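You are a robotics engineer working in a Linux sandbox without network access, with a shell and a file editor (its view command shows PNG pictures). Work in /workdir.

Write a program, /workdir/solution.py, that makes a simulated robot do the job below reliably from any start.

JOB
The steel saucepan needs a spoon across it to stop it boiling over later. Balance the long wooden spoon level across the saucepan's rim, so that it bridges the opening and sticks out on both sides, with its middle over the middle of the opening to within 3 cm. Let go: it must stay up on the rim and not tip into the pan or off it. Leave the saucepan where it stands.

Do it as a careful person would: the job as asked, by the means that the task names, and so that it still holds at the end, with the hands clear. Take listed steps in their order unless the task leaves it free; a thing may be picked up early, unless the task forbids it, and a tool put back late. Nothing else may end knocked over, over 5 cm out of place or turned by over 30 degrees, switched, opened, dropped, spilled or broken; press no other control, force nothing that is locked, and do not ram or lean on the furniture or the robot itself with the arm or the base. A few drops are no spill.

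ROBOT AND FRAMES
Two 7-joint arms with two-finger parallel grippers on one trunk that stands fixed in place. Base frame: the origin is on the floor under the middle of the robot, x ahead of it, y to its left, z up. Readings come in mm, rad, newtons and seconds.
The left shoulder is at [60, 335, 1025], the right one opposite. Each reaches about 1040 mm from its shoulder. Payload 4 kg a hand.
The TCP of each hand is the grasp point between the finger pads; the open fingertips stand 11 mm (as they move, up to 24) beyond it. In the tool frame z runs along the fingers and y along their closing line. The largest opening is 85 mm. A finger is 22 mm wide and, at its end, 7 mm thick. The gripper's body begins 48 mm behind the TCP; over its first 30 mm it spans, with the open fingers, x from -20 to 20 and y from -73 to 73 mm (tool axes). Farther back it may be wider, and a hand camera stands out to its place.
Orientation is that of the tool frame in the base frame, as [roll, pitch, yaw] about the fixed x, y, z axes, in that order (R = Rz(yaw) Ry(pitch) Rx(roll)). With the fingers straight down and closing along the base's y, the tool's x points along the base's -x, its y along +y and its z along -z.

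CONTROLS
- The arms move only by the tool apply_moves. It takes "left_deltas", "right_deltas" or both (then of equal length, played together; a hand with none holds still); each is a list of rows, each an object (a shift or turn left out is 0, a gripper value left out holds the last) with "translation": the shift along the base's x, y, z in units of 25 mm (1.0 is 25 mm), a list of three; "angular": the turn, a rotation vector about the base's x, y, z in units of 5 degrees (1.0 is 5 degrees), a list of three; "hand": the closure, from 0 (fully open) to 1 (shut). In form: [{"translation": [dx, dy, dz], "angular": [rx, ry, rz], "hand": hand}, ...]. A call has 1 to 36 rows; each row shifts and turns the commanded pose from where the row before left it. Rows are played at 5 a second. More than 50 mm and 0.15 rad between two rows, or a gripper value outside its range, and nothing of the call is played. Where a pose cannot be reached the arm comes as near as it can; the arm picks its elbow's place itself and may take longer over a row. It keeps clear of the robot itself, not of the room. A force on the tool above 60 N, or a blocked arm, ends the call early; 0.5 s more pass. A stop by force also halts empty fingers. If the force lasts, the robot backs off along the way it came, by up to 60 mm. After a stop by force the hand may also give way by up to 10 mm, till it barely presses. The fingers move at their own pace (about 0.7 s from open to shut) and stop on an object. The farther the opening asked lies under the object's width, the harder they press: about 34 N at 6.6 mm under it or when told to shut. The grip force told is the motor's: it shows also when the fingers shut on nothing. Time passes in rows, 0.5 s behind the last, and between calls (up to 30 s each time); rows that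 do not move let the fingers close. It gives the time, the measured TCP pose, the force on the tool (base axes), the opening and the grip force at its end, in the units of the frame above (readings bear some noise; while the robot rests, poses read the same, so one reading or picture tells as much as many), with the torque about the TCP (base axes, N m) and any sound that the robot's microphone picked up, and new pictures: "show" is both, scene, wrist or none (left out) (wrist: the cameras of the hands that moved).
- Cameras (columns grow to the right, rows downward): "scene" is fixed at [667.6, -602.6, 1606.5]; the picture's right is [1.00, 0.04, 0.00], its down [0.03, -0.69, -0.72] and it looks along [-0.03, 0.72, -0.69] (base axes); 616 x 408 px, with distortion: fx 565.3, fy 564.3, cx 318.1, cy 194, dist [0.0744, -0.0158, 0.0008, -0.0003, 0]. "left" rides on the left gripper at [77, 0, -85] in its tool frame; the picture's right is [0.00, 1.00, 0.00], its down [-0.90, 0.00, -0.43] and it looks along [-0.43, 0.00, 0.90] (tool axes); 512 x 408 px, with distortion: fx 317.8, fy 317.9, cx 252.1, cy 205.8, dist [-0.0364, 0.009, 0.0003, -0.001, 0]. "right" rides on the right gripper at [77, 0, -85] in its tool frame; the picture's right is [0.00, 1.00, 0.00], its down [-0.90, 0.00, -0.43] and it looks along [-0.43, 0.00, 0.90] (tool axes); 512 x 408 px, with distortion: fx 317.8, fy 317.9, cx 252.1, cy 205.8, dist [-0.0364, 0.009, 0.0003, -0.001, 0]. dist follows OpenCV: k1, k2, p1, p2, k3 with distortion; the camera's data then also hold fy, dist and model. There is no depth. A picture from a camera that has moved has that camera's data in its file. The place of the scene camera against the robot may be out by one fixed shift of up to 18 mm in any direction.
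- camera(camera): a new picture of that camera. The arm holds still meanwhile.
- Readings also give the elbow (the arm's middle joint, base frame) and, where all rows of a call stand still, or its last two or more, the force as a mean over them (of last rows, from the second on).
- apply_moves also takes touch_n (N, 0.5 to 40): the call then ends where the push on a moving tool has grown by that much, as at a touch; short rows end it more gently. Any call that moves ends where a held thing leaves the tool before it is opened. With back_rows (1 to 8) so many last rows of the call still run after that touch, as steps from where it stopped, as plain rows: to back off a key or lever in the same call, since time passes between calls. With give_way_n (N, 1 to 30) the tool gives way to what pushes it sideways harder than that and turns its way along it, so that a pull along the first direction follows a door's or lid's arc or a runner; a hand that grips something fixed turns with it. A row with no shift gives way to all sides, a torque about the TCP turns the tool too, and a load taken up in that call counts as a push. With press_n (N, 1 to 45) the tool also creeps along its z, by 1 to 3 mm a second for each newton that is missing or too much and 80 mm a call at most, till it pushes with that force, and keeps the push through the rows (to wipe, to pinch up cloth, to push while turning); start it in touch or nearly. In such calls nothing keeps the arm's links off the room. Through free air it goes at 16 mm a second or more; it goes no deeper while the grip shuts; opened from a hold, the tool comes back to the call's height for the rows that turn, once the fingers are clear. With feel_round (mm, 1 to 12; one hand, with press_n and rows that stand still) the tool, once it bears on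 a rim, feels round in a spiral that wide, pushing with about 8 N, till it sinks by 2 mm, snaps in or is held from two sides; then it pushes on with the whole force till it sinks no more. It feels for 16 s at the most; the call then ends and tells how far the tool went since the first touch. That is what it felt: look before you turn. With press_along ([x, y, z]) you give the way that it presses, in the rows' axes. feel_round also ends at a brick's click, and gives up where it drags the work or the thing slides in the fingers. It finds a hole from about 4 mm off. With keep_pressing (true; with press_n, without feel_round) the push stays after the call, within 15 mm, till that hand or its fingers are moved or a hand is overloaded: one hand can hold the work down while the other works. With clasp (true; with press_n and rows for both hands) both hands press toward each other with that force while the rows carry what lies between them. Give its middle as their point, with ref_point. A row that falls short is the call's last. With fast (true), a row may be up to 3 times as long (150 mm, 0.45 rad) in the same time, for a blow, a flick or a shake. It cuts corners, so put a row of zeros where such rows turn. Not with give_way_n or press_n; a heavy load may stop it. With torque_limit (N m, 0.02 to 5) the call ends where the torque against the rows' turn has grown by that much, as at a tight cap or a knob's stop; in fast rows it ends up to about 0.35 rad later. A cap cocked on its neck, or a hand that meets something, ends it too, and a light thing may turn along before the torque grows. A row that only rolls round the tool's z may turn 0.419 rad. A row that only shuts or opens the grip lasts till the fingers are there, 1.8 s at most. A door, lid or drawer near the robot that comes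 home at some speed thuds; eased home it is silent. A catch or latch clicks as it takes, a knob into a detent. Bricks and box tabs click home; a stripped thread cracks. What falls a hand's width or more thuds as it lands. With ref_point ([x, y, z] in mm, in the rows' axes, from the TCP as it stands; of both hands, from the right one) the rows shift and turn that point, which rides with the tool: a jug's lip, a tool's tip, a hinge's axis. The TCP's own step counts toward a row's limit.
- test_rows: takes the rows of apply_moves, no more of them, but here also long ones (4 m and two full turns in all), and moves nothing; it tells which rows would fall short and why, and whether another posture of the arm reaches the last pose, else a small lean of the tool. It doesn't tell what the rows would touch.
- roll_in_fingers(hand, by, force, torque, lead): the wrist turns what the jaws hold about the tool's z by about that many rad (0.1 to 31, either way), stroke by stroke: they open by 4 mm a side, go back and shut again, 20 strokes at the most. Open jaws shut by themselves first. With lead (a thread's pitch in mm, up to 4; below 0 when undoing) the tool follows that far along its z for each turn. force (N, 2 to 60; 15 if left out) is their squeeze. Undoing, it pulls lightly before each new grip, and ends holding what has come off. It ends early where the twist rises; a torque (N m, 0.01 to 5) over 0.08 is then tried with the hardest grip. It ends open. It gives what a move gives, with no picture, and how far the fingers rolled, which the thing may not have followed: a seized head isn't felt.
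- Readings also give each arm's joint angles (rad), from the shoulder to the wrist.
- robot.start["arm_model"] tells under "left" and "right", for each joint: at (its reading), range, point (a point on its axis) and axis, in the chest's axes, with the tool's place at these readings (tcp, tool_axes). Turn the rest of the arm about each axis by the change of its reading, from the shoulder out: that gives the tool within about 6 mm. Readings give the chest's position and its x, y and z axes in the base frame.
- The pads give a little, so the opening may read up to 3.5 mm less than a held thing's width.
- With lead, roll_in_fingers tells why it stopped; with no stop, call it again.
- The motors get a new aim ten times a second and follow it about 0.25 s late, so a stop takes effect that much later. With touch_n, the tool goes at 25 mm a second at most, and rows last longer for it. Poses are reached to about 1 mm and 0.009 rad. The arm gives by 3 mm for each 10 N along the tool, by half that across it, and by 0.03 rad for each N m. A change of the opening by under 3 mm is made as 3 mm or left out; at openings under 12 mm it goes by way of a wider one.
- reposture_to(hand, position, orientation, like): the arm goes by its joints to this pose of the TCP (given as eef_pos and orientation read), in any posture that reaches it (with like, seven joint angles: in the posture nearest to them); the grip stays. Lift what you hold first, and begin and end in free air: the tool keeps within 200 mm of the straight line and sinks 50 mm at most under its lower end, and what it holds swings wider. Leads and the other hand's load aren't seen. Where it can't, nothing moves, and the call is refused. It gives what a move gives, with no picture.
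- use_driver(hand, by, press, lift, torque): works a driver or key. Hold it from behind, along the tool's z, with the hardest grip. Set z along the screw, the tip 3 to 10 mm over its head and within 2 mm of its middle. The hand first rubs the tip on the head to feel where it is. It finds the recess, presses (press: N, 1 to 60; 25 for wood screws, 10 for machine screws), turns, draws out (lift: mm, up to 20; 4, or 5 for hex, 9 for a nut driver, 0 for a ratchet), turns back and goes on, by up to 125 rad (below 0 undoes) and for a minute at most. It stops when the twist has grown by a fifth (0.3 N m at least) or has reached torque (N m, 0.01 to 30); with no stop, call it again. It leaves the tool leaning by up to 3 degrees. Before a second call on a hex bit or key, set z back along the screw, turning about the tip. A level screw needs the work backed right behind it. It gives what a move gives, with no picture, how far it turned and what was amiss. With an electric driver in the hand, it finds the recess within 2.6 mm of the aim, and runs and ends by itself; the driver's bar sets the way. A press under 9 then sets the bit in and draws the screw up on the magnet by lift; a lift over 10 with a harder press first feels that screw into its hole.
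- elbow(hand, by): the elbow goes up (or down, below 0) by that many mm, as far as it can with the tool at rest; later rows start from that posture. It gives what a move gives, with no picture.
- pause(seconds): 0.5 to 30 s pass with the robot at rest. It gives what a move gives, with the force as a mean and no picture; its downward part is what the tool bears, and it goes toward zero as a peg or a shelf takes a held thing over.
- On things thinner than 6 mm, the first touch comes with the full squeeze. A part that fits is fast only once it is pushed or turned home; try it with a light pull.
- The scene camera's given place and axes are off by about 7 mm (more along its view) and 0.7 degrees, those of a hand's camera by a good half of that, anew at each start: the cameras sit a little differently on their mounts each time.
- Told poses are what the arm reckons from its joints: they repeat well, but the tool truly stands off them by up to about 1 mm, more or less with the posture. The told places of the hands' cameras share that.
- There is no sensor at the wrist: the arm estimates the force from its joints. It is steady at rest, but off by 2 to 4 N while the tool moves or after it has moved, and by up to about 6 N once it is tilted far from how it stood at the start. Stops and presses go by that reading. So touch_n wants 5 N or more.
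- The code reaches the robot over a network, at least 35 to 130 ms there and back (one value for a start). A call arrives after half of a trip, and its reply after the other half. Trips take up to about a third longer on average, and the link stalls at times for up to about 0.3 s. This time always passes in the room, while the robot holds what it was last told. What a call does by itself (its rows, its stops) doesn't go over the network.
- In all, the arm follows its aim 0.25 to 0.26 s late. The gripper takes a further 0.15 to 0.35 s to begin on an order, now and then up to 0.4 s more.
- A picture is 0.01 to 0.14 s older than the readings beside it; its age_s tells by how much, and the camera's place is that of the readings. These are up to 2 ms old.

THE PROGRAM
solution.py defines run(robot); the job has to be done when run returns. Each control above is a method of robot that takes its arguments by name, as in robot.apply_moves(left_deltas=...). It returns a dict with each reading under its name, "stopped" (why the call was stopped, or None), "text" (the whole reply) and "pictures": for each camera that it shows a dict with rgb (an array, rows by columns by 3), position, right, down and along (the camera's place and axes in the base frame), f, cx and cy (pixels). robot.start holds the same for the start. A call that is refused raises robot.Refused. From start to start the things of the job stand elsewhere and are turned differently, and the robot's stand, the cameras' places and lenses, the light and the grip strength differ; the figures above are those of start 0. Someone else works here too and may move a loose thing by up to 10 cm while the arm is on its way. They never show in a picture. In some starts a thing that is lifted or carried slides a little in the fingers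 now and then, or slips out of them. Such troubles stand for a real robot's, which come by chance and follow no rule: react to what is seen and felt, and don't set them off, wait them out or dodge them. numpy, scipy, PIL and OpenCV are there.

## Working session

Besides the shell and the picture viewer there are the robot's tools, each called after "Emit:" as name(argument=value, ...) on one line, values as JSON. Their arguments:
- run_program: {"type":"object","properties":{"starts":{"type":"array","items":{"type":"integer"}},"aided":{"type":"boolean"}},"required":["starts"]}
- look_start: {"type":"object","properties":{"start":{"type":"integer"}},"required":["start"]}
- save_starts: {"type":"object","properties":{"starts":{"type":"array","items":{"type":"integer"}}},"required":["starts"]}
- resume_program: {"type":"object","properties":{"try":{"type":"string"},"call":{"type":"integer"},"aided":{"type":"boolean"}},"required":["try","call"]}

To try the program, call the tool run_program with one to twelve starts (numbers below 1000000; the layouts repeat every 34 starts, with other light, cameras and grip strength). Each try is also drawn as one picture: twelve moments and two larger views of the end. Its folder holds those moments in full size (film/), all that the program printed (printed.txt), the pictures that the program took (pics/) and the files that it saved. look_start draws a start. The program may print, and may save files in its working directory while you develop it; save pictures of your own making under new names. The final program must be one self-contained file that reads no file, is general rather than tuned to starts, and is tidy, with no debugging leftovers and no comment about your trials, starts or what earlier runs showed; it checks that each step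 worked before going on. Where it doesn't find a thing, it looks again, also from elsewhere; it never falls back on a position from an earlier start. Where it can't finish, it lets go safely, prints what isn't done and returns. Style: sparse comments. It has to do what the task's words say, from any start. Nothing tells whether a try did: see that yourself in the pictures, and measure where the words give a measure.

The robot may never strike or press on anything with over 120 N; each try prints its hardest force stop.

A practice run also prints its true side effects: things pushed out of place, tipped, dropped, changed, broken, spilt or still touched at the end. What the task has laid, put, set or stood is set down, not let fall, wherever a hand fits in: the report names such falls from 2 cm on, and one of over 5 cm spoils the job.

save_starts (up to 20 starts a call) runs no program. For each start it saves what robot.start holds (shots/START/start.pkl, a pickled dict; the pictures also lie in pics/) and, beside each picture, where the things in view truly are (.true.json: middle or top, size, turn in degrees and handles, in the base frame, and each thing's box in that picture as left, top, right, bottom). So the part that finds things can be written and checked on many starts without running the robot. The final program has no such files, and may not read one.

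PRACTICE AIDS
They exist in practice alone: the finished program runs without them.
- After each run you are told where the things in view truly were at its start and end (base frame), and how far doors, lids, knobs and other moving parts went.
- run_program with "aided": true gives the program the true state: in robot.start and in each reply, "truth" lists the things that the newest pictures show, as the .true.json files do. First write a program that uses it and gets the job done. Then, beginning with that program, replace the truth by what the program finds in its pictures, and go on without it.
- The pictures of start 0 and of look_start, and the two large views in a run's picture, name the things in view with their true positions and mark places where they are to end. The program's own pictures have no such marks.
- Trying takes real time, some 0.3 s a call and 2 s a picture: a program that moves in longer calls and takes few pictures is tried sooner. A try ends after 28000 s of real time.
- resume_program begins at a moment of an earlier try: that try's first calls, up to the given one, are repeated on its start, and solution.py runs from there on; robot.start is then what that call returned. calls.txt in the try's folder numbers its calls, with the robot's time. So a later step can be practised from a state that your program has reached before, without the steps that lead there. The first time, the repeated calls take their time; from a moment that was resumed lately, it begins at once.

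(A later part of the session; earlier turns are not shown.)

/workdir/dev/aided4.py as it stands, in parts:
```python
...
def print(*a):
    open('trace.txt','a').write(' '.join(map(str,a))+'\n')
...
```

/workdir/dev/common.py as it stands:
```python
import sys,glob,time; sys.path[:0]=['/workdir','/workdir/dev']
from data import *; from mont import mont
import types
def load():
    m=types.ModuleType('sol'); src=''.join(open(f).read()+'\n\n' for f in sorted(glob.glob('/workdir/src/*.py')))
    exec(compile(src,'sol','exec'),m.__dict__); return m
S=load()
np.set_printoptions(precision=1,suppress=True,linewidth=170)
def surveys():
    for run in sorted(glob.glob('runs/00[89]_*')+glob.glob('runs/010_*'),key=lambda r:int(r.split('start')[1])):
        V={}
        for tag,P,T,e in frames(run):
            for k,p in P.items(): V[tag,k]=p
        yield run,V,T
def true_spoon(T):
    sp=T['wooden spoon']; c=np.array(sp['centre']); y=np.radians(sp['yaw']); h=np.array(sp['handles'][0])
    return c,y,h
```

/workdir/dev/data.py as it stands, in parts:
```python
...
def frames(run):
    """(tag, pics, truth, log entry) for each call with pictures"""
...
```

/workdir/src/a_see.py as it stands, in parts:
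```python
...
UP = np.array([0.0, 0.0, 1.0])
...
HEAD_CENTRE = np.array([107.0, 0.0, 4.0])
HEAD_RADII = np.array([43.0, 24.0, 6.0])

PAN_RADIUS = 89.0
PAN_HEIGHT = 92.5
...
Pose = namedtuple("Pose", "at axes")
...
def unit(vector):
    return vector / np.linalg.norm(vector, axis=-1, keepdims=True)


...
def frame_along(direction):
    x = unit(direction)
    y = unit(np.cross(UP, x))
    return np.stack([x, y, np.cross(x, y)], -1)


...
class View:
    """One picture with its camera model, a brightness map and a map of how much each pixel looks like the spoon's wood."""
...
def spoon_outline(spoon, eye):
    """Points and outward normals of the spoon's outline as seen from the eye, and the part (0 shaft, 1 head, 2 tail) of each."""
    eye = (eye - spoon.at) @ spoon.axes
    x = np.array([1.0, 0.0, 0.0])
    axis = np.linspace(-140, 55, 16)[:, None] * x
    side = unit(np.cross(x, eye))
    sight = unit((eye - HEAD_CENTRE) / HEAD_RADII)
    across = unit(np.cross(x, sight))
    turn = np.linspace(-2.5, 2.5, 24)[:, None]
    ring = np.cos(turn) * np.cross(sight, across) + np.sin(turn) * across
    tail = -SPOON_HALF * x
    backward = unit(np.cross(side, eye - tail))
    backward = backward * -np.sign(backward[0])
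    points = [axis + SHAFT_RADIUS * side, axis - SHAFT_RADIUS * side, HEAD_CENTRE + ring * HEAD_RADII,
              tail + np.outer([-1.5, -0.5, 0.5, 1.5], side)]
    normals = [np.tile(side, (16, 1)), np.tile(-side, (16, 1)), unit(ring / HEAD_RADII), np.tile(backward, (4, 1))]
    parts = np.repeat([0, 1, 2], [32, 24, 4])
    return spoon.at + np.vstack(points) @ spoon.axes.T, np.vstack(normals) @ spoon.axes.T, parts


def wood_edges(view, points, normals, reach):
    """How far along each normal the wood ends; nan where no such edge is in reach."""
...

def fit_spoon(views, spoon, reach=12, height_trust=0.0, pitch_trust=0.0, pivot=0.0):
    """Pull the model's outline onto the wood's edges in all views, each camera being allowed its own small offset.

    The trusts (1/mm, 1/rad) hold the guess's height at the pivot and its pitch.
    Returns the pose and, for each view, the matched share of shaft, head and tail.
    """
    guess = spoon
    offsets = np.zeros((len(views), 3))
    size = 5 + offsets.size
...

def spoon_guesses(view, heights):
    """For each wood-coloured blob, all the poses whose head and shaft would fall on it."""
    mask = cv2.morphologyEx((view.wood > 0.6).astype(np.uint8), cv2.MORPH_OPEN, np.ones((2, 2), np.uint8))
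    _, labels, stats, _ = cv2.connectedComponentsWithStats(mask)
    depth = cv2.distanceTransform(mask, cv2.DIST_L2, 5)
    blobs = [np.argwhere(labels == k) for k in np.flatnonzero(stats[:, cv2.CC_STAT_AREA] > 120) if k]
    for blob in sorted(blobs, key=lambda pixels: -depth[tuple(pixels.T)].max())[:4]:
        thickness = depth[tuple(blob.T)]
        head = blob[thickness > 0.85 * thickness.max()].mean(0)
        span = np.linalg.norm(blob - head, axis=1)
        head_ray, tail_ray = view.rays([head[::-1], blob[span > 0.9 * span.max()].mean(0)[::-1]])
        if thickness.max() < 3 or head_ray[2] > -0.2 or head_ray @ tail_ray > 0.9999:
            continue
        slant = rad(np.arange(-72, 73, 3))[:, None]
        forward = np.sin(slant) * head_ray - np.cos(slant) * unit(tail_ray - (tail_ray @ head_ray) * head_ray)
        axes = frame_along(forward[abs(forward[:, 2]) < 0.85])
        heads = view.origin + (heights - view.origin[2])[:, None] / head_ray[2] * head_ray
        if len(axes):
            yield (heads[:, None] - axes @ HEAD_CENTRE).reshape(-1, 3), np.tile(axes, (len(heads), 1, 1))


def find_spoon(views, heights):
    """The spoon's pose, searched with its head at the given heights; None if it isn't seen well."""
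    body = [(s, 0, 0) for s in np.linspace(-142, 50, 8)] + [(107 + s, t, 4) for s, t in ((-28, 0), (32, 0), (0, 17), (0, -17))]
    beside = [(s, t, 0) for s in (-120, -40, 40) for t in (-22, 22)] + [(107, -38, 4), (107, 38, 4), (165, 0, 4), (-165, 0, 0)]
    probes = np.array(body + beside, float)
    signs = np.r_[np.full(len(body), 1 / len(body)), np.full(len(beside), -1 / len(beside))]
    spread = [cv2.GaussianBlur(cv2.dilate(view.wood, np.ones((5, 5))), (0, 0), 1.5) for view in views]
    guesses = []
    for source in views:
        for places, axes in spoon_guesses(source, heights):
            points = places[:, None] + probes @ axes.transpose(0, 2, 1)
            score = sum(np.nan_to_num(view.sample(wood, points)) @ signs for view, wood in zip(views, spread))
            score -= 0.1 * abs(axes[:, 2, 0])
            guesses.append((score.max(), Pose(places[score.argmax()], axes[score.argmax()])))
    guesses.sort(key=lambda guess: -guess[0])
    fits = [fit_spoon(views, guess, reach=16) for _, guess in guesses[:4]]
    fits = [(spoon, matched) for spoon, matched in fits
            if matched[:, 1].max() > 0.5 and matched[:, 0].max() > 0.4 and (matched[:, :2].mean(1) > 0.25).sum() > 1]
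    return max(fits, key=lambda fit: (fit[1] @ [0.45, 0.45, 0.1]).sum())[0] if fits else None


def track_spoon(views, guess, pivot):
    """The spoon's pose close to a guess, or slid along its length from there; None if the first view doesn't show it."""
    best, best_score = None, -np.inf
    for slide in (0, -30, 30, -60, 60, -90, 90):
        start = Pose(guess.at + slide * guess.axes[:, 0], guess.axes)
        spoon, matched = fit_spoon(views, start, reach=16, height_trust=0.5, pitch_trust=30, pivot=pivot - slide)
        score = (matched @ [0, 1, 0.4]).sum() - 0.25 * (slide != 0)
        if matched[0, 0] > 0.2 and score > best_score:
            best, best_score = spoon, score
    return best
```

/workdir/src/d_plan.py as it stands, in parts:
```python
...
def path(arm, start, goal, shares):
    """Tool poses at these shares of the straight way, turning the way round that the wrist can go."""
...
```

View /workdir/mine/a.png

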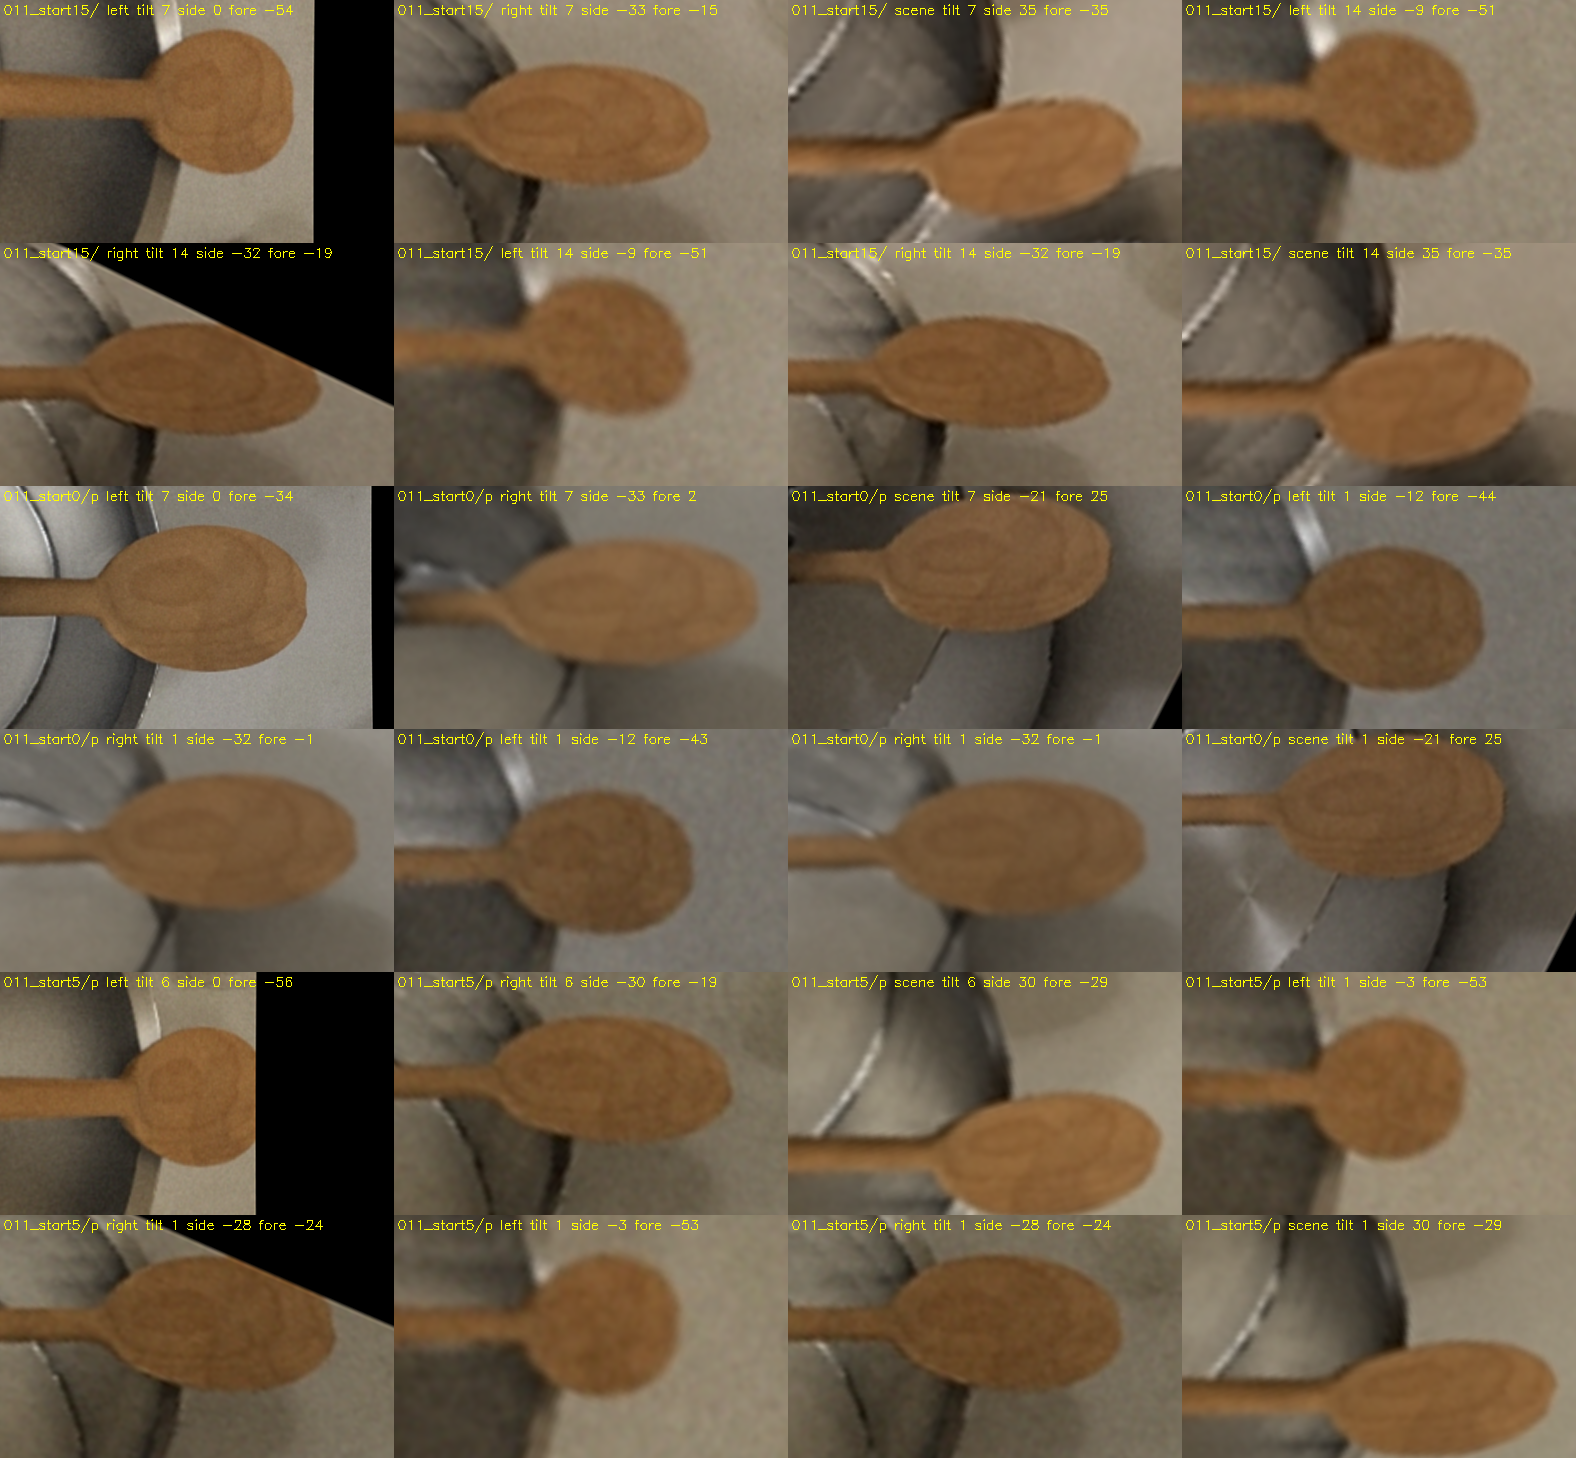

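```bash
cd /workdir && python - <<'E'
s=open('src/a_see.py').read()
s=s.replace('''HEAD_RADII = np.array([43.0, 24.0, 6.0])
''','''HEAD_RADII = np.array([43.0, 24.0, 6.0])
HEAD_AXES = Rotation.from_euler("y", -5, degrees=True).as_matrix()
''')
s=s.replace("sight = unit((eye - HEAD_CENTRE) / HEAD_RADII)","sight = unit((eye - HEAD_CENTRE) @ HEAD_AXES / HEAD_RADII)")
s=s.replace("HEAD_CENTRE + ring * HEAD_RADII,","HEAD_CENTRE + ring * HEAD_RADII @ HEAD_AXES.T,")
s=s.replace("unit(ring / HEAD_RADII),","unit(ring / HEAD_RADII) @ HEAD_AXES.T,")
a=s.index("def fit_spoon"); b=s.index("def spoon_guesses")
s=s[:a]+'''def fit_spoon(views, guess, pivot=0.0, trust=(0.0, 0.0, 5.0)):
    """Pull the model's outline onto the wood's edges in all views, each camera being allowed its own small offset.

    The trusts hold the guess's height at the pivot (1/mm), its pitch and its roll (1/rad).
    Returns the pose and, for each view, the matched share of shaft, head and tail.
    """
    spoon, offsets = guess, np.zeros((len(views), 3))
    size = 6 + offsets.size
    for reach in np.geomspace(16, 4, 8):
        hinges = np.stack([UP, unit(np.cross(spoon.axes[:, 0], UP)), spoon.axes[:, 0]], 1)
        matrix, wanted, matched = [], [], []
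        for k, view in enumerate(views):
            points, normals, parts = spoon_outline(spoon, view.origin - offsets[k])
            miss, pixel = wood_edges(view, points + offsets[k], normals, reach)
            matched.append([np.mean(abs(miss[parts == part]) < 1.5 + pixel) for part in range(3)])
            weight = np.nan_to_num(1 / np.sqrt(1 + (3 * miss / reach) ** 2)) / (0.6 + pixel)
            stiffness = 1 / (view.slack * (2 + 0.005 * np.linalg.norm(spoon.at - view.origin)))
            rows = np.zeros((len(points) + 3, size))
            rows[:-3, :6] = np.c_[normals, np.cross(points - spoon.at, normals) @ hinges] * weight[:, None]
            rows[:, 6 + 3 * k:9 + 3 * k] = np.vstack([normals * weight[:, None], stiffness * np.eye(3)])
            matrix.append(rows)
            wanted.append(np.r_[np.nan_to_num(miss) * weight, -stiffness * offsets[k]])
            RES.append((miss*weight)[parts==1]) if reach<4.1 else None
        pitch, roll = guess.axes[2, :2] - spoon.axes[2, :2]
        priors = np.array([(0, 0, 1, 0, pivot, 0), (0, 0, 0, 0, 1, 0), (0, 0, 0, 0, 0, 1)]) * np.c_[list(trust)]
        damping = np.diag([0.05, 0.05, 0.05, 5, 5, 2 * reach - 5])
        matrix.append(np.pad(np.vstack([priors, damping]), ((0, 0), (0, offsets.size))))
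        wanted.append(np.r_[np.array([guess.at[2] - spoon.at[2] + pivot * pitch, pitch, roll]) * trust, np.zeros(6)])
        step = np.linalg.lstsq(np.vstack(matrix), np.concatenate(wanted), rcond=None)[0]
        spoon = Pose(spoon.at + step[:3], Rotation.from_rotvec(hinges @ step[3:6]).as_matrix() @ spoon.axes)
        offsets += step[6:].reshape(-1, 3)
    return spoon, np.array(matched)


'''+s[b:]
s=s.replace("fit_spoon(views, guess, reach=16)","fit_spoon(views, guess)")
s=s.replace("fit_spoon(views, start, reach=16, height_trust=0.5, pitch_trust=30, pivot=pivot - slide)","fit_spoon(views, start, pivot - slide, trust=(0.5, 30.0, 5.0))")
s+="RES=[]\n"
open('src/a_see.py','w').write(s)
E
cat > dev/sets.py <<'E'
from common import *
def sets(pattern=('runs/00[45]*','runs/01[1-9]*','runs/0[2-9]*')):
    """multi-view sets with the truth: (name, kind, views, T)"""
    for run in sorted(sum((glob.glob(p) for p in pattern),[])):
        if not os.path.exists(run+'/log.json'): continue
        buf=[]
        for tag,P,T,e in frames(run):
            if 'wooden spoon' not in T: break
            if run<'runs/006':
                if tag in('lift1','over','rim','end0'):
                    buf=(buf if 'scene' not in P else [])+list(P.items())
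                    if len(buf)==3: yield run[5:]+' '+tag,'hand' if tag!='end0' else 'free',[S.View(k,p) for k,p in buf],T
            elif tag.endswith('sight_both') or tag=='survey':
                buf+=list(P.items())
                if 'scene' in P:
                    yield f"{run[5:]} {e['n']}",'hand' if tag!='survey' else 'free',[S.View(k,p) for k,p in buf],T; buf=[]
def true_pose(T):
    c,y,h=true_spoon(T); sp=T['wooden spoon']
    pitch=np.arcsin(np.clip((c[2]-h[2]-1.5)/59,-1,1))
    u=np.array([np.cos(y)*np.cos(pitch),np.sin(y)*np.cos(pitch),np.sin(pitch)])
    return S.Pose(c-[0,0,1.7],S.frame_along(u))
E
cat > dev/t_head.py <<'E'
from sets import *
from scipy.optimize import minimize
from scipy.spatial.transform import Rotation as Rot
np.set_printoptions(precision=2)
D=[(v,true_pose(T)) for n,k,v,T in sets() if T['wooden spoon']['tilt']<=1]
D+=[([S.View(k,V[t,k]) for t,k in (('A','left'),('B','right'),('A','scene'))],true_pose(T)) for r,V,T in list(surveys())[::3]]
print(len(D))
def f(p):
    S.HEAD_CENTRE=np.array([p[0],0,p[1]]); S.HEAD_RADII=p[2:5].copy(); S.HEAD_AXES=Rot.from_euler('y',-p[5],degrees=True).as_matrix()
    S.RES.clear()
    for v,g in D: S.fit_spoon(v,g,trust=(0.3,60,500))
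    r=np.concatenate(S.RES); return np.where(np.isnan(r),0,np.log1p((np.nan_to_num(r)/0.5)**2)).sum()/np.isfinite(r).sum()
p=np.array([107,4,43,24,6,5.]); print(f(p))
for it in range(4):
    for i,h in enumerate((0.7,0.7,0.7,0.4,0.8,1.5)):
        e=np.eye(6)[i]*h; a,b,c=f(p-e),f(p),f(p+e); d=(a-c)/(2*(a-2*b+c)) if a-2*b+c>0 else 2*np.sign(a-c); p=p+e*np.clip(d,-2,2)
    print(p,f(p))
E
time python dev/t_head.py
```

```text
39
0.3029678114102815
[108.4    2.6   41.6   24.25   7.6    2.  ] 0.24794040961461847
[107.     1.2   41.45  24.25   9.2    0.6 ] 0.23668788729844387
[107.27   0.88  41.43  24.24  10.8    0.49] 0.23063503635365956
[107.61   1.26  41.29  24.23  12.4    0.46] 0.22518135149300056
real	1m26.699s
user	1m21.894s
sys	0m1.115s
```

```bash
cd /workdir; ls; wc -l src/*.py; cat src/a_see.py
```

```text
build.py
dev
mine
mont.py
pics
runs
sheet.py
shots
solution.py
src
start0
truth.py
  213 src/a_see.py
   51 src/b_pan.py
   24 src/c_clutter.py
  179 src/d_plan.py
  267 src/e_job.py
  734 total
"""Lay the wooden spoon level across the saucepan's rim, its middle over the middle of the opening."""
import itertools
from collections import namedtuple

import cv2
import numpy as np
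from scipy.spatial import cKDTree
from scipy.spatial.transform import Rotation

UP = np.array([0.0, 0.0, 1.0])
rad = np.radians

# Spoon frame: origin midway along the shaft's axis, x toward the head, z up. Lengths are in mm.
SPOON_HALF = 149.5
SHAFT_RADIUS = 5.7
HEAD_CENTRE = np.array([107.0, 0.0, 4.0])
HEAD_RADII = np.array([43.0, 24.0, 6.0])
HEAD_AXES = Rotation.from_euler("y", -5, degrees=True).as_matrix()

PAN_RADIUS = 89.0
PAN_HEIGHT = 92.5
PAN_HANDLE_END = 255.0

Pose = namedtuple("Pose", "at axes")
Pan = namedtuple("Pan", "at heading")


def unit(vector):
    return vector / np.linalg.norm(vector, axis=-1, keepdims=True)


def wrap(angle):
    return (angle + np.pi) % (2 * np.pi) - np.pi


def bearing(vector):
    return np.arctan2(vector[..., 1], vector[..., 0])


def compass(angle):
    return np.stack([np.cos(angle), np.sin(angle), np.zeros_like(angle)], -1)


def frame_along(direction):
    x = unit(direction)
    y = unit(np.cross(UP, x))
    return np.stack([x, y, np.cross(x, y)], -1)


def ramp(value, zero, one):
    return np.clip((value - zero) / (one - zero), 0, 1)


class View:
    """One picture with its camera model, a brightness map and a map of how much each pixel looks like the spoon's wood."""

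    def __init__(self, name, picture):
        self.origin = np.array(picture["position"], float)
        self.axes = np.array([picture[key] for key in ("right", "down", "along")], float)
        self.focal = np.array([picture["f"], picture.get("fy", picture["f"])], float)
        self.centre = np.array([picture["cx"], picture["cy"]], float)
        self.dist = np.array(picture.get("dist", np.zeros(5)), float)
        self.slack = 3.0 if name == "scene" else 1.0
        log = np.log(cv2.GaussianBlur(np.asarray(picture["rgb"], np.float32), (0, 0), 0.8) + 8)
        self.light = log.mean(2)
        red, yellow = log[..., 0] - log[..., 1], log[..., 1] - log[..., 2]
        grey = (self.light > np.percentile(self.light, 45)) & (abs(red) < 0.25) & (abs(yellow) < 0.28)
        if grey.any():
            red, yellow = red - np.median(red[grey]), yellow - np.median(yellow[grey])
        self.wood = np.minimum(ramp(red, 0.03, 0.22), ramp(yellow, 0.03, 0.28))
        self.wood *= ramp(red, 0.46, 0.36) * ramp(yellow, 0.70, 0.56)

    def project(self, points):
        local = (points - self.origin) @ self.axes.T
        depth = np.maximum(local[..., 2], 1e-3)
        x, y = np.clip(local[..., 0] / depth, -2, 2), np.clip(local[..., 1] / depth, -2, 2)
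        k1, k2, p1, p2, k3 = self.dist
        r = np.minimum(x * x + y * y, 1.5)
        gain = 1 + r * (k1 + r * (k2 + r * k3))
        bent = [x * gain + 2 * p1 * x * y + p2 * (r + 2 * x * x), y * gain + p1 * (r + 2 * y * y) + 2 * p2 * x * y]
        return np.stack(bent, -1) * self.focal + self.centre

    def sample(self, image, points):
        """Values of the image at a 2-D grid of points in space; nan outside the picture."""
        pixels = self.project(points).astype(np.float32)
        return cv2.remap(image, pixels, None, cv2.INTER_LINEAR, borderValue=np.nan)

    def rays(self, pixels):
        flat = (np.array(pixels, float).reshape(-1, 1, 2) - self.centre) / self.focal
        flat = cv2.undistortPoints(flat, np.eye(3), self.dist)[:, 0]
        return unit(np.c_[flat, np.ones(len(flat))] @ self.axes)


def spoon_outline(spoon, eye):
    """Points and outward normals of the spoon's outline as seen from the eye, and the part (0 shaft, 1 head, 2 tail) of each."""
    eye = (eye - spoon.at) @ spoon.axes
    x = np.array([1.0, 0.0, 0.0])
    axis = np.linspace(-140, 55, 16)[:, None] * x
    side = unit(np.cross(x, eye))
    sight = unit((eye - HEAD_CENTRE) @ HEAD_AXES / HEAD_RADII)
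    across = unit(np.cross(x, sight))
    turn = np.linspace(-2.5, 2.5, 24)[:, None]
    ring = np.cos(turn) * np.cross(sight, across) + np.sin(turn) * across
    tail = -SPOON_HALF * x
    backward = unit(np.cross(side, eye - tail))
    backward = backward * -np.sign(backward[0])
    points = [axis + SHAFT_RADIUS * side, axis - SHAFT_RADIUS * side, HEAD_CENTRE + ring * HEAD_RADII @ HEAD_AXES.T,
              tail + np.outer([-1.5, -0.5, 0.5, 1.5], side)]
    normals = [np.tile(side, (16, 1)), np.tile(-side, (16, 1)), unit(ring / HEAD_RADII) @ HEAD_AXES.T, np.tile(backward, (4, 1))]
    parts = np.repeat([0, 1, 2], [32, 24, 4])
    return spoon.at + np.vstack(points) @ spoon.axes.T, np.vstack(normals) @ spoon.axes.T, parts


def wood_edges(view, points, normals, reach):
    """How far along each normal the wood ends; nan where no such edge is in reach."""
    pixel = np.linalg.norm(points - view.origin, axis=1).mean() / view.focal[0]
    span = max(2 * pixel, 1.5)
    steps = np.arange(-reach, reach + 0.01, 0.5)
    line = points[:, None] + steps[:, None] * normals[:, None]
    inner, outer = (view.sample(view.wood, line + way * span * normals[:, None]) for way in (-1, 1))
    drop = np.nan_to_num(inner - outer) * (inner > 0.6)
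    best = steps[np.argmax(drop * (1 - 0.3 * (steps / reach) ** 2), 1)]
    weight = np.maximum(drop - 0.6 * drop.max(1, keepdims=True), 0) * (abs(steps - best[:, None]) <= 2 * span) + 1e-9
    return np.where(drop.max(1) > 0.4, weight @ steps / weight.sum(1), np.nan), pixel


def fit_spoon(views, guess, pivot=0.0, trust=(0.0, 0.0, 5.0)):
    """Pull the model's outline onto the wood's edges in all views, each camera being allowed its own small offset.

    The trusts hold the guess's height at the pivot (1/mm), its pitch and its roll (1/rad).
    Returns the pose and, for each view, the matched share of shaft, head and tail.
    """
    spoon, offsets = guess, np.zeros((len(views), 3))
    size = 6 + offsets.size
    for reach in np.geomspace(16, 4, 8):
        hinges = np.stack([UP, unit(np.cross(spoon.axes[:, 0], UP)), spoon.axes[:, 0]], 1)
        matrix, wanted, matched = [], [], []
        for k, view in enumerate(views):
            points, normals, parts = spoon_outline(spoon, view.origin - offsets[k])
            miss, pixel = wood_edges(view, points + offsets[k], normals, reach)
            matched.append([np.mean(abs(miss[parts == part]) < 1.5 + pixel) for part in range(3)])
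            weight = np.nan_to_num(1 / np.sqrt(1 + (3 * miss / reach) ** 2)) / (0.6 + pixel)
            stiffness = 1 / (view.slack * (2 + 0.005 * np.linalg.norm(spoon.at - view.origin)))
            rows = np.zeros((len(points) + 3, size))
            rows[:-3, :6] = np.c_[normals, np.cross(points - spoon.at, normals) @ hinges] * weight[:, None]
            rows[:, 6 + 3 * k:9 + 3 * k] = np.vstack([normals * weight[:, None], stiffness * np.eye(3)])
            matrix.append(rows)
            wanted.append(np.r_[np.nan_to_num(miss) * weight, -stiffness * offsets[k]])
            RES.append((miss*weight)[parts==1]) if reach<4.1 else None
        pitch, roll = guess.axes[2, :2] - spoon.axes[2, :2]
        priors = np.array([(0, 0, 1, 0, pivot, 0), (0, 0, 0, 0, 1, 0), (0, 0, 0, 0, 0, 1)]) * np.c_[list(trust)]
        damping = np.diag([0.05, 0.05, 0.05, 5, 5, 2 * reach - 5])
        matrix.append(np.pad(np.vstack([priors, damping]), ((0, 0), (0, offsets.size))))
        wanted.append(np.r_[np.array([guess.at[2] - spoon.at[2] + pivot * pitch, pitch, roll]) * trust, np.zeros(6)])
        step = np.linalg.lstsq(np.vstack(matrix), np.concatenate(wanted), rcond=None)[0]
        spoon = Pose(spoon.at + step[:3], Rotation.from_rotvec(hinges @ step[3:6]).as_matrix() @ spoon.axes)
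        offsets += step[6:].reshape(-1, 3)
    return spoon, np.array(matched)


def spoon_guesses(view, heights):
    """For each wood-coloured blob, all the poses whose head and shaft would fall on it."""
    mask = cv2.morphologyEx((view.wood > 0.6).astype(np.uint8), cv2.MORPH_OPEN, np.ones((2, 2), np.uint8))
    _, labels, stats, _ = cv2.connectedComponentsWithStats(mask)
    depth = cv2.distanceTransform(mask, cv2.DIST_L2, 5)
    blobs = [np.argwhere(labels == k) for k in np.flatnonzero(stats[:, cv2.CC_STAT_AREA] > 120) if k]
    for blob in sorted(blobs, key=lambda pixels: -depth[tuple(pixels.T)].max())[:4]:
        thickness = depth[tuple(blob.T)]
        head = blob[thickness > 0.85 * thickness.max()].mean(0)
        span = np.linalg.norm(blob - head, axis=1)
        head_ray, tail_ray = view.rays([head[::-1], blob[span > 0.9 * span.max()].mean(0)[::-1]])
        if thickness.max() < 3 or head_ray[2] > -0.2 or head_ray @ tail_ray > 0.9999:
            continue
        slant = rad(np.arange(-72, 73, 3))[:, None]
        forward = np.sin(slant) * head_ray - np.cos(slant) * unit(tail_ray - (tail_ray @ head_ray) * head_ray)
        axes = frame_along(forward[abs(forward[:, 2]) < 0.85])
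        heads = view.origin + (heights - view.origin[2])[:, None] / head_ray[2] * head_ray
        if len(axes):
            yield (heads[:, None] - axes @ HEAD_CENTRE).reshape(-1, 3), np.tile(axes, (len(heads), 1, 1))


def find_spoon(views, heights):
    """The spoon's pose, searched with its head at the given heights; None if it isn't seen well."""
    body = [(s, 0, 0) for s in np.linspace(-142, 50, 8)] + [(107 + s, t, 4) for s, t in ((-28, 0), (32, 0), (0, 17), (0, -17))]
    beside = [(s, t, 0) for s in (-120, -40, 40) for t in (-22, 22)] + [(107, -38, 4), (107, 38, 4), (165, 0, 4), (-165, 0, 0)]
    probes = np.array(body + beside, float)
    signs = np.r_[np.full(len(body), 1 / len(body)), np.full(len(beside), -1 / len(beside))]
    spread = [cv2.GaussianBlur(cv2.dilate(view.wood, np.ones((5, 5))), (0, 0), 1.5) for view in views]
    guesses = []
    for source in views:
        for places, axes in spoon_guesses(source, heights):
            points = places[:, None] + probes @ axes.transpose(0, 2, 1)
            score = sum(np.nan_to_num(view.sample(wood, points)) @ signs for view, wood in zip(views, spread))
            score -= 0.1 * abs(axes[:, 2, 0])
            guesses.append((score.max(), Pose(places[score.argmax()], axes[score.argmax()])))
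    guesses.sort(key=lambda guess: -guess[0])
    fits = [fit_spoon(views, guess) for _, guess in guesses[:4]]
    fits = [(spoon, matched) for spoon, matched in fits
            if matched[:, 1].max() > 0.5 and matched[:, 0].max() > 0.4 and (matched[:, :2].mean(1) > 0.25).sum() > 1]
    return max(fits, key=lambda fit: (fit[1] @ [0.45, 0.45, 0.1]).sum())[0] if fits else None


def track_spoon(views, guess, pivot):
    """The spoon's pose close to a guess, or slid along its length from there; None if the first view doesn't show it."""
    best, best_score = None, -np.inf
    for slide in (0, -30, 30, -60, 60, -90, 90):
        start = Pose(guess.at + slide * guess.axes[:, 0], guess.axes)
        spoon, matched = fit_spoon(views, start, pivot - slide, trust=(0.5, 30.0, 5.0))
        score = (matched @ [0, 1, 0.4]).sum() - 0.25 * (slide != 0)
        if matched[0, 0] > 0.2 and score > best_score:
            best, best_score = spoon, score
    return best
RES=[]
```

```bash
cd /workdir; cat src/b_pan.py src/c_clutter.py src/d_plan.py
```

```text
def edge_map(view, grid):
    """Edges of the picture laid out on a level grid, as complex numbers whose phase is twice the edge normal's bearing."""
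    light = view.sample(view.light, grid)
    slope = np.nan_to_num(cv2.Sobel(light, cv2.CV_32F, 0, 1) + 1j * cv2.Sobel(light, cv2.CV_32F, 1, 0))
    clear = 1 - ramp(cv2.dilate(np.nan_to_num(view.sample(view.wood, grid)), np.ones((5, 5))), 0.5, 0.8)
    return (slope ** 2 / (abs(slope) ** 2 + 0.2) * clear).astype(np.complex64)


def ring_response(edges, radii, cell):
    """How well rings of these radii about each grid point agree with the edges, from 0 to 1."""
    half = int(max(radii) / cell) + 3
    x, y = np.mgrid[-half:half + 1, -half:half + 1] * cell
    ring = sum(np.exp(-((np.hypot(x, y) - radius) / cell) ** 2) for radius in radii)
    ring = ring * np.exp(2j * np.arctan2(y, x)) / ring.sum()
    return sum(cv2.filter2D(part(edges), -1, part(ring), borderType=cv2.BORDER_CONSTANT) for part in (np.real, np.imag))


def find_pan(views, level):
    """The middle of the pan's opening and the bearing of its handle; None if it isn't seen well."""
    cell = 2.0
    x, y = np.mgrid[150:1250:cell, -850:850:cell]
    grid = np.stack([x, y, np.full_like(x, level + PAN_HEIGHT - 2)], -1)
    rims, scores, total = [], [], 0
    for view in views:
        rims.append(edge_map(view, grid))
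        floor = edge_map(view, grid - (PAN_HEIGHT - 5) * UP)
        scores.append(ring_response(rims[-1], (82, PAN_RADIUS), cell))
        score = scores[-1] + 0.6 * ring_response(floor, (79,), cell)
        slack = 2 * int(2 * view.slack) + 1
        total = total + cv2.GaussianBlur(cv2.dilate(score, np.ones((slack, slack))), (0, 0), 1.5) / np.sqrt(view.slack)
    peak = np.array(np.unravel_index(total.argmax(), total.shape))
    near = np.linalg.norm(grid - grid[tuple(peak)], axis=2)
    sightings, weights = [], []
    for view, score in zip(views, scores):
        local = np.where(near < 6 + 6 * view.slack, score, 0)
        sightings.append(grid.reshape(-1, 3)[local.argmax()])
        weights.append(max(local.max() - 0.12, 0) / view.slack ** 2)
    if max(weights) < 0.08 or total.max() < 0.25 * len(views):
        return None
    centre = np.average(sightings, 0, weights)
    angles = rad(np.arange(0, 360, 2.0))[:, None, None]
    out, aside = np.mgrid[100:240:4.0, -18:19:2.0]
    cells = (out + 1j * aside) * np.exp(1j * angles) / cell
    votes = 0
    for edges, sighting in zip(rims, sightings):
        spots = cells + complex(*(sighting - grid[0, 0])[:2]) / cell
        rows, columns = (np.clip(np.rint(part), 0, size - 1).astype(int) for part, size in zip((spots.real, spots.imag), x.shape))
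        lengthwise = -(edges[rows, columns] * np.exp(-2j * angles)).real
        votes = votes + np.sqrt(np.prod([np.maximum(side.max(2).mean(1), 0) for side in np.array_split(lengthwise, 2, 2)], 0))
    votes = sum(np.roll(votes, k) for k in (-1, 0, 1))
    return Pan(centre + 2 * UP, angles.ravel()[votes.argmax()])
def find_clutter(first, second, level):
    """Points of the things that stand on the counter, from two pictures taken a step apart along the picture's rows."""
    if (second.origin - first.origin) @ first.axes[0] < 0:
        first, second = second, first
    height, width = first.light.shape
    pixels = np.stack(np.meshgrid(np.arange(width), np.arange(height)), -1)
    rays = np.dstack([(pixels - first.centre) / first.focal, np.ones((height, width))]) @ first.axes
    images = []
    for view in (first, second):
        light = np.nan_to_num(view.sample(view.light, view.origin + rays), nan=view.light.mean())
        images.append(np.clip(128 + 220 * (light - cv2.GaussianBlur(light, (0, 0), 5)), 0, 255).astype(np.uint8))
    matcher = cv2.StereoSGBM_create(0, 96, 7, 400, 1600, disp12MaxDiff=1, uniquenessRatio=20,
                                    speckleWindowSize=150, speckleRange=1)
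    shift = matcher.compute(*images) / 16
    textured = cv2.blur(abs(cv2.Sobel(first.light, cv2.CV_32F, 1, 0)), (3, 3)) > 0.3
    dark = np.maximum(first.light, second.light) < np.median(first.light) - 0.6
    fingers = cv2.dilate((dark & (pixels[..., 1] > 0.6 * height)).astype(np.uint8), np.ones((21, 141))) > 0
    good = (shift > 8) & textured & ~fingers
    base = (second.origin - first.origin) @ first.axes[0]
    points = first.origin + rays[good] * (first.focal[0] * base / shift[good])[:, None]
    points = points[(points[:, 2] > level + 35) & (points[:, 2] < level + 300)]
    cells, counts = np.unique(np.rint(points / 15), axis=0, return_counts=True)
    points = 15 * cells[counts >= 8]
    return points[(np.linalg.norm(points[:, None] - points, axis=2) < 35).sum(1) >= 5]
SIDES = {"left": 1, "right": -1}
SHOULDERS = {arm: np.array([60.0, 335.0 * side, 1025.0]) for arm, side in SIDES.items()}
UPPER_ARM, FOREARM, WRIST_TO_TCP = 420.8, 314.3, 309.5
CAMERA_ON_TOOL = np.array([77.0, 0.0, -85.0])
FULL_OPENING, NARROW_OPENING = 85.0, 36.0
PAD_CORNER = np.array([-11.0, 0.0, 23.5])
CARRY_MARGIN = 12.0
HEAD_BIAS = 6.0

# Balls (x, y, z, radius) that stand in for the hand, its fingers and the spoon in the clearance checks.
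BODY_BALLS = np.array([(0, 0, -75, 30), (0, 0, -110, 43), (-45, 0, -100, 28), (77, 0, -95, 28), (60, 25, -150, 28),
                       (60, -25, -150, 28)] + [(0, 0, z, 48) for z in (-160, -210, -260, -310)], float)
FINGER_BALLS = np.array([(0, 20, 12, 10), (0, 23, -8, 12), (0, 38, -28, 14), (0, 46, -50, 15), (0, 53, -72, 15)], float)
SPOON_BALLS = np.array([(s, 0, 0, 6) for s in np.linspace(-144, 144, 17)]
                       + [(s, t, 3, 8) for s in (88, 107, 126) for t in (-15, 15)], float)

Grip = namedtuple("Grip", "along opening before after")
Plan = namedtuple("Plan", "cost arm grip yaw")


def compose(outer, inner):
    return Pose(outer.at + (outer.axes @ inner.at[..., None])[..., 0], outer.axes @ inner.axes)


def invert(pose):
    return Pose(-pose.at @ pose.axes, pose.axes.T)


def raised(pose, height):
    return Pose(pose.at + height * UP, pose.axes)


def tool_axes(yaw, lean, roll=0.0):
    """Fingers down with the camera on the side that the yaw points to, then swung toward that side by the lean."""
    return Rotation.from_euler("ZXY", np.stack([yaw, roll, -lean], -1)).as_matrix() * [1, -1, -1]


def path(arm, start, goal, shares):
    """Tool poses at these shares of the straight way, turning the way round that the wrist can go."""
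    ends = []
    for pose in (start, goal):
        yaw, roll, lean = Rotation.from_matrix(pose.axes * [1, -1, -1]).as_euler("ZXY") * [1, 1, -1]
        outward = bearing(pose.at - SHOULDERS[arm])
        ends.append(np.r_[pose.at, outward + wrap(yaw - outward), lean, roll])
    values = ends[0] + np.outer(shares, ends[1] - ends[0])
    return Pose(values[:, :3], tool_axes(*values[:, 3:].T))


def joint_angles(arm, tool):
    """The joint angles with the elbow up, and the distance from shoulder to wrist."""
    wrist = tool.at - WRIST_TO_TCP * tool.axes[..., 2] - SHOULDERS[arm]
    span, swing = np.linalg.norm(wrist, axis=-1), bearing(wrist)
    elbow = np.arccos(np.clip((span ** 2 - UPPER_ARM ** 2 - FOREARM ** 2) / (2 * UPPER_ARM * FOREARM), -1, 1))
    shoulder = np.arccos(wrist[..., 2] / span) - np.arctan2(FOREARM * np.sin(elbow), UPPER_ARM + FOREARM * np.cos(elbow))
    forearm = Rotation.from_euler("ZY", np.stack([swing, shoulder + elbow], -1)).as_matrix()
    rest = np.swapaxes(forearm, -1, -2) @ tool.axes * [-1, -1, 1]
    roll, bend = bearing(rest[..., :, 2]), np.arccos(np.clip(rest[..., 2, 2], -1, 1))
    twist = np.arctan2(rest[..., 2, 1], -rest[..., 2, 0])
    side = SIDES[arm]
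    return np.stack([-side * swing, shoulder, 0 * swing, elbow, side * roll, bend, side * twist], -1), span


def strain(arm, tool):
    """A cost for how near the pose is to the arm's limits; infinite beyond them."""
    joints, span = joint_angles(arm, tool)
    turn = wrap(bearing(-tool.axes[..., 1]) - np.pi / 2 - bearing(tool.at - SHOULDERS[arm]))
    within = ((span < 726) & (joints[..., 1] > -0.1) & (abs(joints[..., 4]) < 2.4) & (abs(joints[..., 5] - 1.1) < 0.85)
              & (abs(joints[..., 6]) < 2.8) & (abs(turn) < rad(150)) & (tool.axes[..., 2, 2] < -0.5))
    return np.where(within, np.maximum(span - 680, 0) ** 2 / 100, np.inf)


def hand_balls(opening):
    fingers = FINGER_BALLS + [0, (opening - NARROW_OPENING) / 2, 0, 0]
    return np.vstack([BODY_BALLS, fingers, fingers * [1, -1, 1, 1]])


def placed(pose, balls):
    return pose.at[..., None, :] + balls[:, :3] @ np.swapaxes(pose.axes, -1, -2)


def pan_distance(pan, points):
    offset = points - pan.at
    wall = np.hypot(np.maximum(abs(np.hypot(offset[..., 0], offset[..., 1]) - (PAN_RADIUS - 4)) - 4, 0),
                    np.maximum(offset[..., 2], 0))
    out = compass(pan.heading)
    nearest = np.clip(offset @ out, PAN_RADIUS + 10, PAN_HANDLE_END - 10)[..., None] * out - 6 * UP
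    return np.minimum(wall, np.linalg.norm(offset - nearest, axis=-1) - 14)


def seat(pan, yaw):
    """The spoon's pose on the rim. It is set a little toward its tail, which brings the heavy head nearer the middle."""
    return Pose(pan.at + SHAFT_RADIUS * UP - HEAD_BIAS * compass(yaw), frame_along(compass(yaw)))


class Scene:
    """Where the spoon, the pan, the counter top and the other things on it are."""

    def __init__(self, spoon, pan, level, clutter):
        self.pan, self.level = pan, level
        self.flat = spoon.at[2] < level + 18 and abs(spoon.axes[2, 0]) < 0.12
        self.spoon = self.settled(spoon)
        at_rim = clutter * [1, 1, 0] + pan.at[2] * UP
        clutter = clutter[(pan_distance(pan, at_rim) > 32) & (np.linalg.norm(at_rim - pan.at, axis=1) > PAN_RADIUS)
                          & (cKDTree(placed(spoon, SPOON_BALLS)).query(clutter)[0] > 35)]
        # The top of a tall thing may be out of the picture, so it counts as being as high as a bottle.
        columns = [(x, y, z) for x, y, top in clutter for z in np.arange(level + 285 if top > level + 110 else top, level, -15)]
        self.clutter = cKDTree(np.array(columns + [(1e4, 0, 0)]))

    def settled(self, spoon):
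        if not self.flat:
            return spoon
        return Pose(np.r_[spoon.at[:2], self.level + SHAFT_RADIUS], frame_along(spoon.axes[:, 0] * [1, 1, 0]))

    def lift(self):
        """How far the spoon has to rise to pass over the rim."""
        lowest = self.spoon.at[2] - SPOON_HALF * abs(self.spoon.axes[2, 0]) - SHAFT_RADIUS
        return max(self.pan.at[2] - lowest, 0) + CARRY_MARGIN

    def pan_gap(self, pose, balls):
        return (pan_distance(self.pan, placed(pose, balls)) - balls[:, 3]).min(-1)

    def clutter_gap(self, pose, balls):
        return (self.clutter.query(placed(pose, balls))[0] - balls[:, 3]).min(-1)

    def crowding(self, tool, grip, opening):
        """A cost for how near the hand comes to the pan, and hand and spoon to other things; infinite if they would touch."""
        balls = hand_balls(opening)
        pan_gap = np.min(self.pan_gap(tool, balls))
        gap = min(np.min(self.clutter_gap(tool, balls)), np.min(self.clutter_gap(compose(tool, invert(grip.after)), SPOON_BALLS)))
        return max(25 - pan_gap, 0) / 3 + max(50 - gap, 0) ** 2 / 60 if pan_gap > 8 and gap > 0 else np.inf

    def grips(self):
        """Ways to pinch the shaft, with their costs, as tool poses in the spoon's frame before and after the fingers close.

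        A hand turned askew to the shaft reaches farther; closing the fingers then turns the spoon into line.
        """
        depth = SHAFT_RADIUS if self.flat else 13.0
        skews = (0, -12, 12, -24, 24, -36, 36, -48, 48) if self.flat else (0, -12, 12)
        alongs = (-130, -115, -55, -40, -20, 0, 20, 40)
        for facing, along, lean, skew in itertools.product((0, 180), alongs, (15, 25, 35, 45, 52), skews):
            poses = [Pose(np.array([along, 0, -depth]) - axes @ PAD_CORNER, axes)
                     for axes in (tool_axes(rad(facing + skew), rad(lean)), tool_axes(rad(facing), rad(lean)))]
            cost = facing / 60 + ((along - 20) / 40) ** 2 + ((lean - 35) / 10) ** 2 / 2 + abs(skew) / 2.5
            yield cost, Grip(along, NARROW_OPENING + 0.4 * abs(skew), *poses)

    def plan(self, dislikes):
        """The cheapest arm, grip and bearing on the rim; None if there is none."""
        yaws = rad(np.arange(0, 360, 6.0))
        yaws = yaws[abs(np.sin(yaws - self.pan.heading)) > 0.55]
        seats = raised(seat(self.pan, yaws), CARRY_MARGIN)
        options = []
        for (cost, grip), arm in itertools.product(self.grips(), SIDES):
            grasp = compose(self.spoon, grip.before)
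            reach = max(strain(arm, grasp), strain(arm, raised(grasp, self.lift())))
            if reach < np.inf:
                turns = wrap(yaws - bearing(compose(grasp, invert(grip.after)).axes[:, 0]))
                costs = np.maximum(strain(arm, compose(seats, grip.after)), reach) + 2 * abs(turns)
                options.append((cost + dislikes[arm] + costs, arm, grip, grasp))
        best = Plan(np.inf, None, None, None)
        for costs, arm, grip, grasp in sorted(options, key=lambda option: option[0].min()):
            if costs.min() >= best.cost:
                break
            costs = costs + self.grasp_cost(grasp, grip)
            for k in np.argsort(costs):
                if costs[k] >= best.cost:
                    break
                over = compose(Pose(seats.at[k], seats.axes[k]), grip.after)
                way = path(arm, raised(grasp, self.lift()), over, np.linspace(0, 1, 7))
                cost = costs[k] + self.crowding(way, grip, NARROW_OPENING)
                if cost < best.cost and strain(arm, way).max() < np.inf:
                    best = Plan(cost, arm, grip, yaws[k])
        return best if best.arm else None

    def grasp_cost(self, grasp, grip):
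        descent = Pose(grasp.at + np.outer(np.linspace(0, self.lift(), 5), UP), grasp.axes)
        turned = self.pan_gap(compose(grasp, invert(grip.after)), SPOON_BALLS)
        if turned < min(self.pan_gap(self.spoon, SPOON_BALLS) - 2, 10) or compose(grasp, Pose(PAD_CORNER, np.eye(3))).at[2] < self.level - 1:
            return np.inf
        return self.crowding(descent, grip, grip.opening)
```

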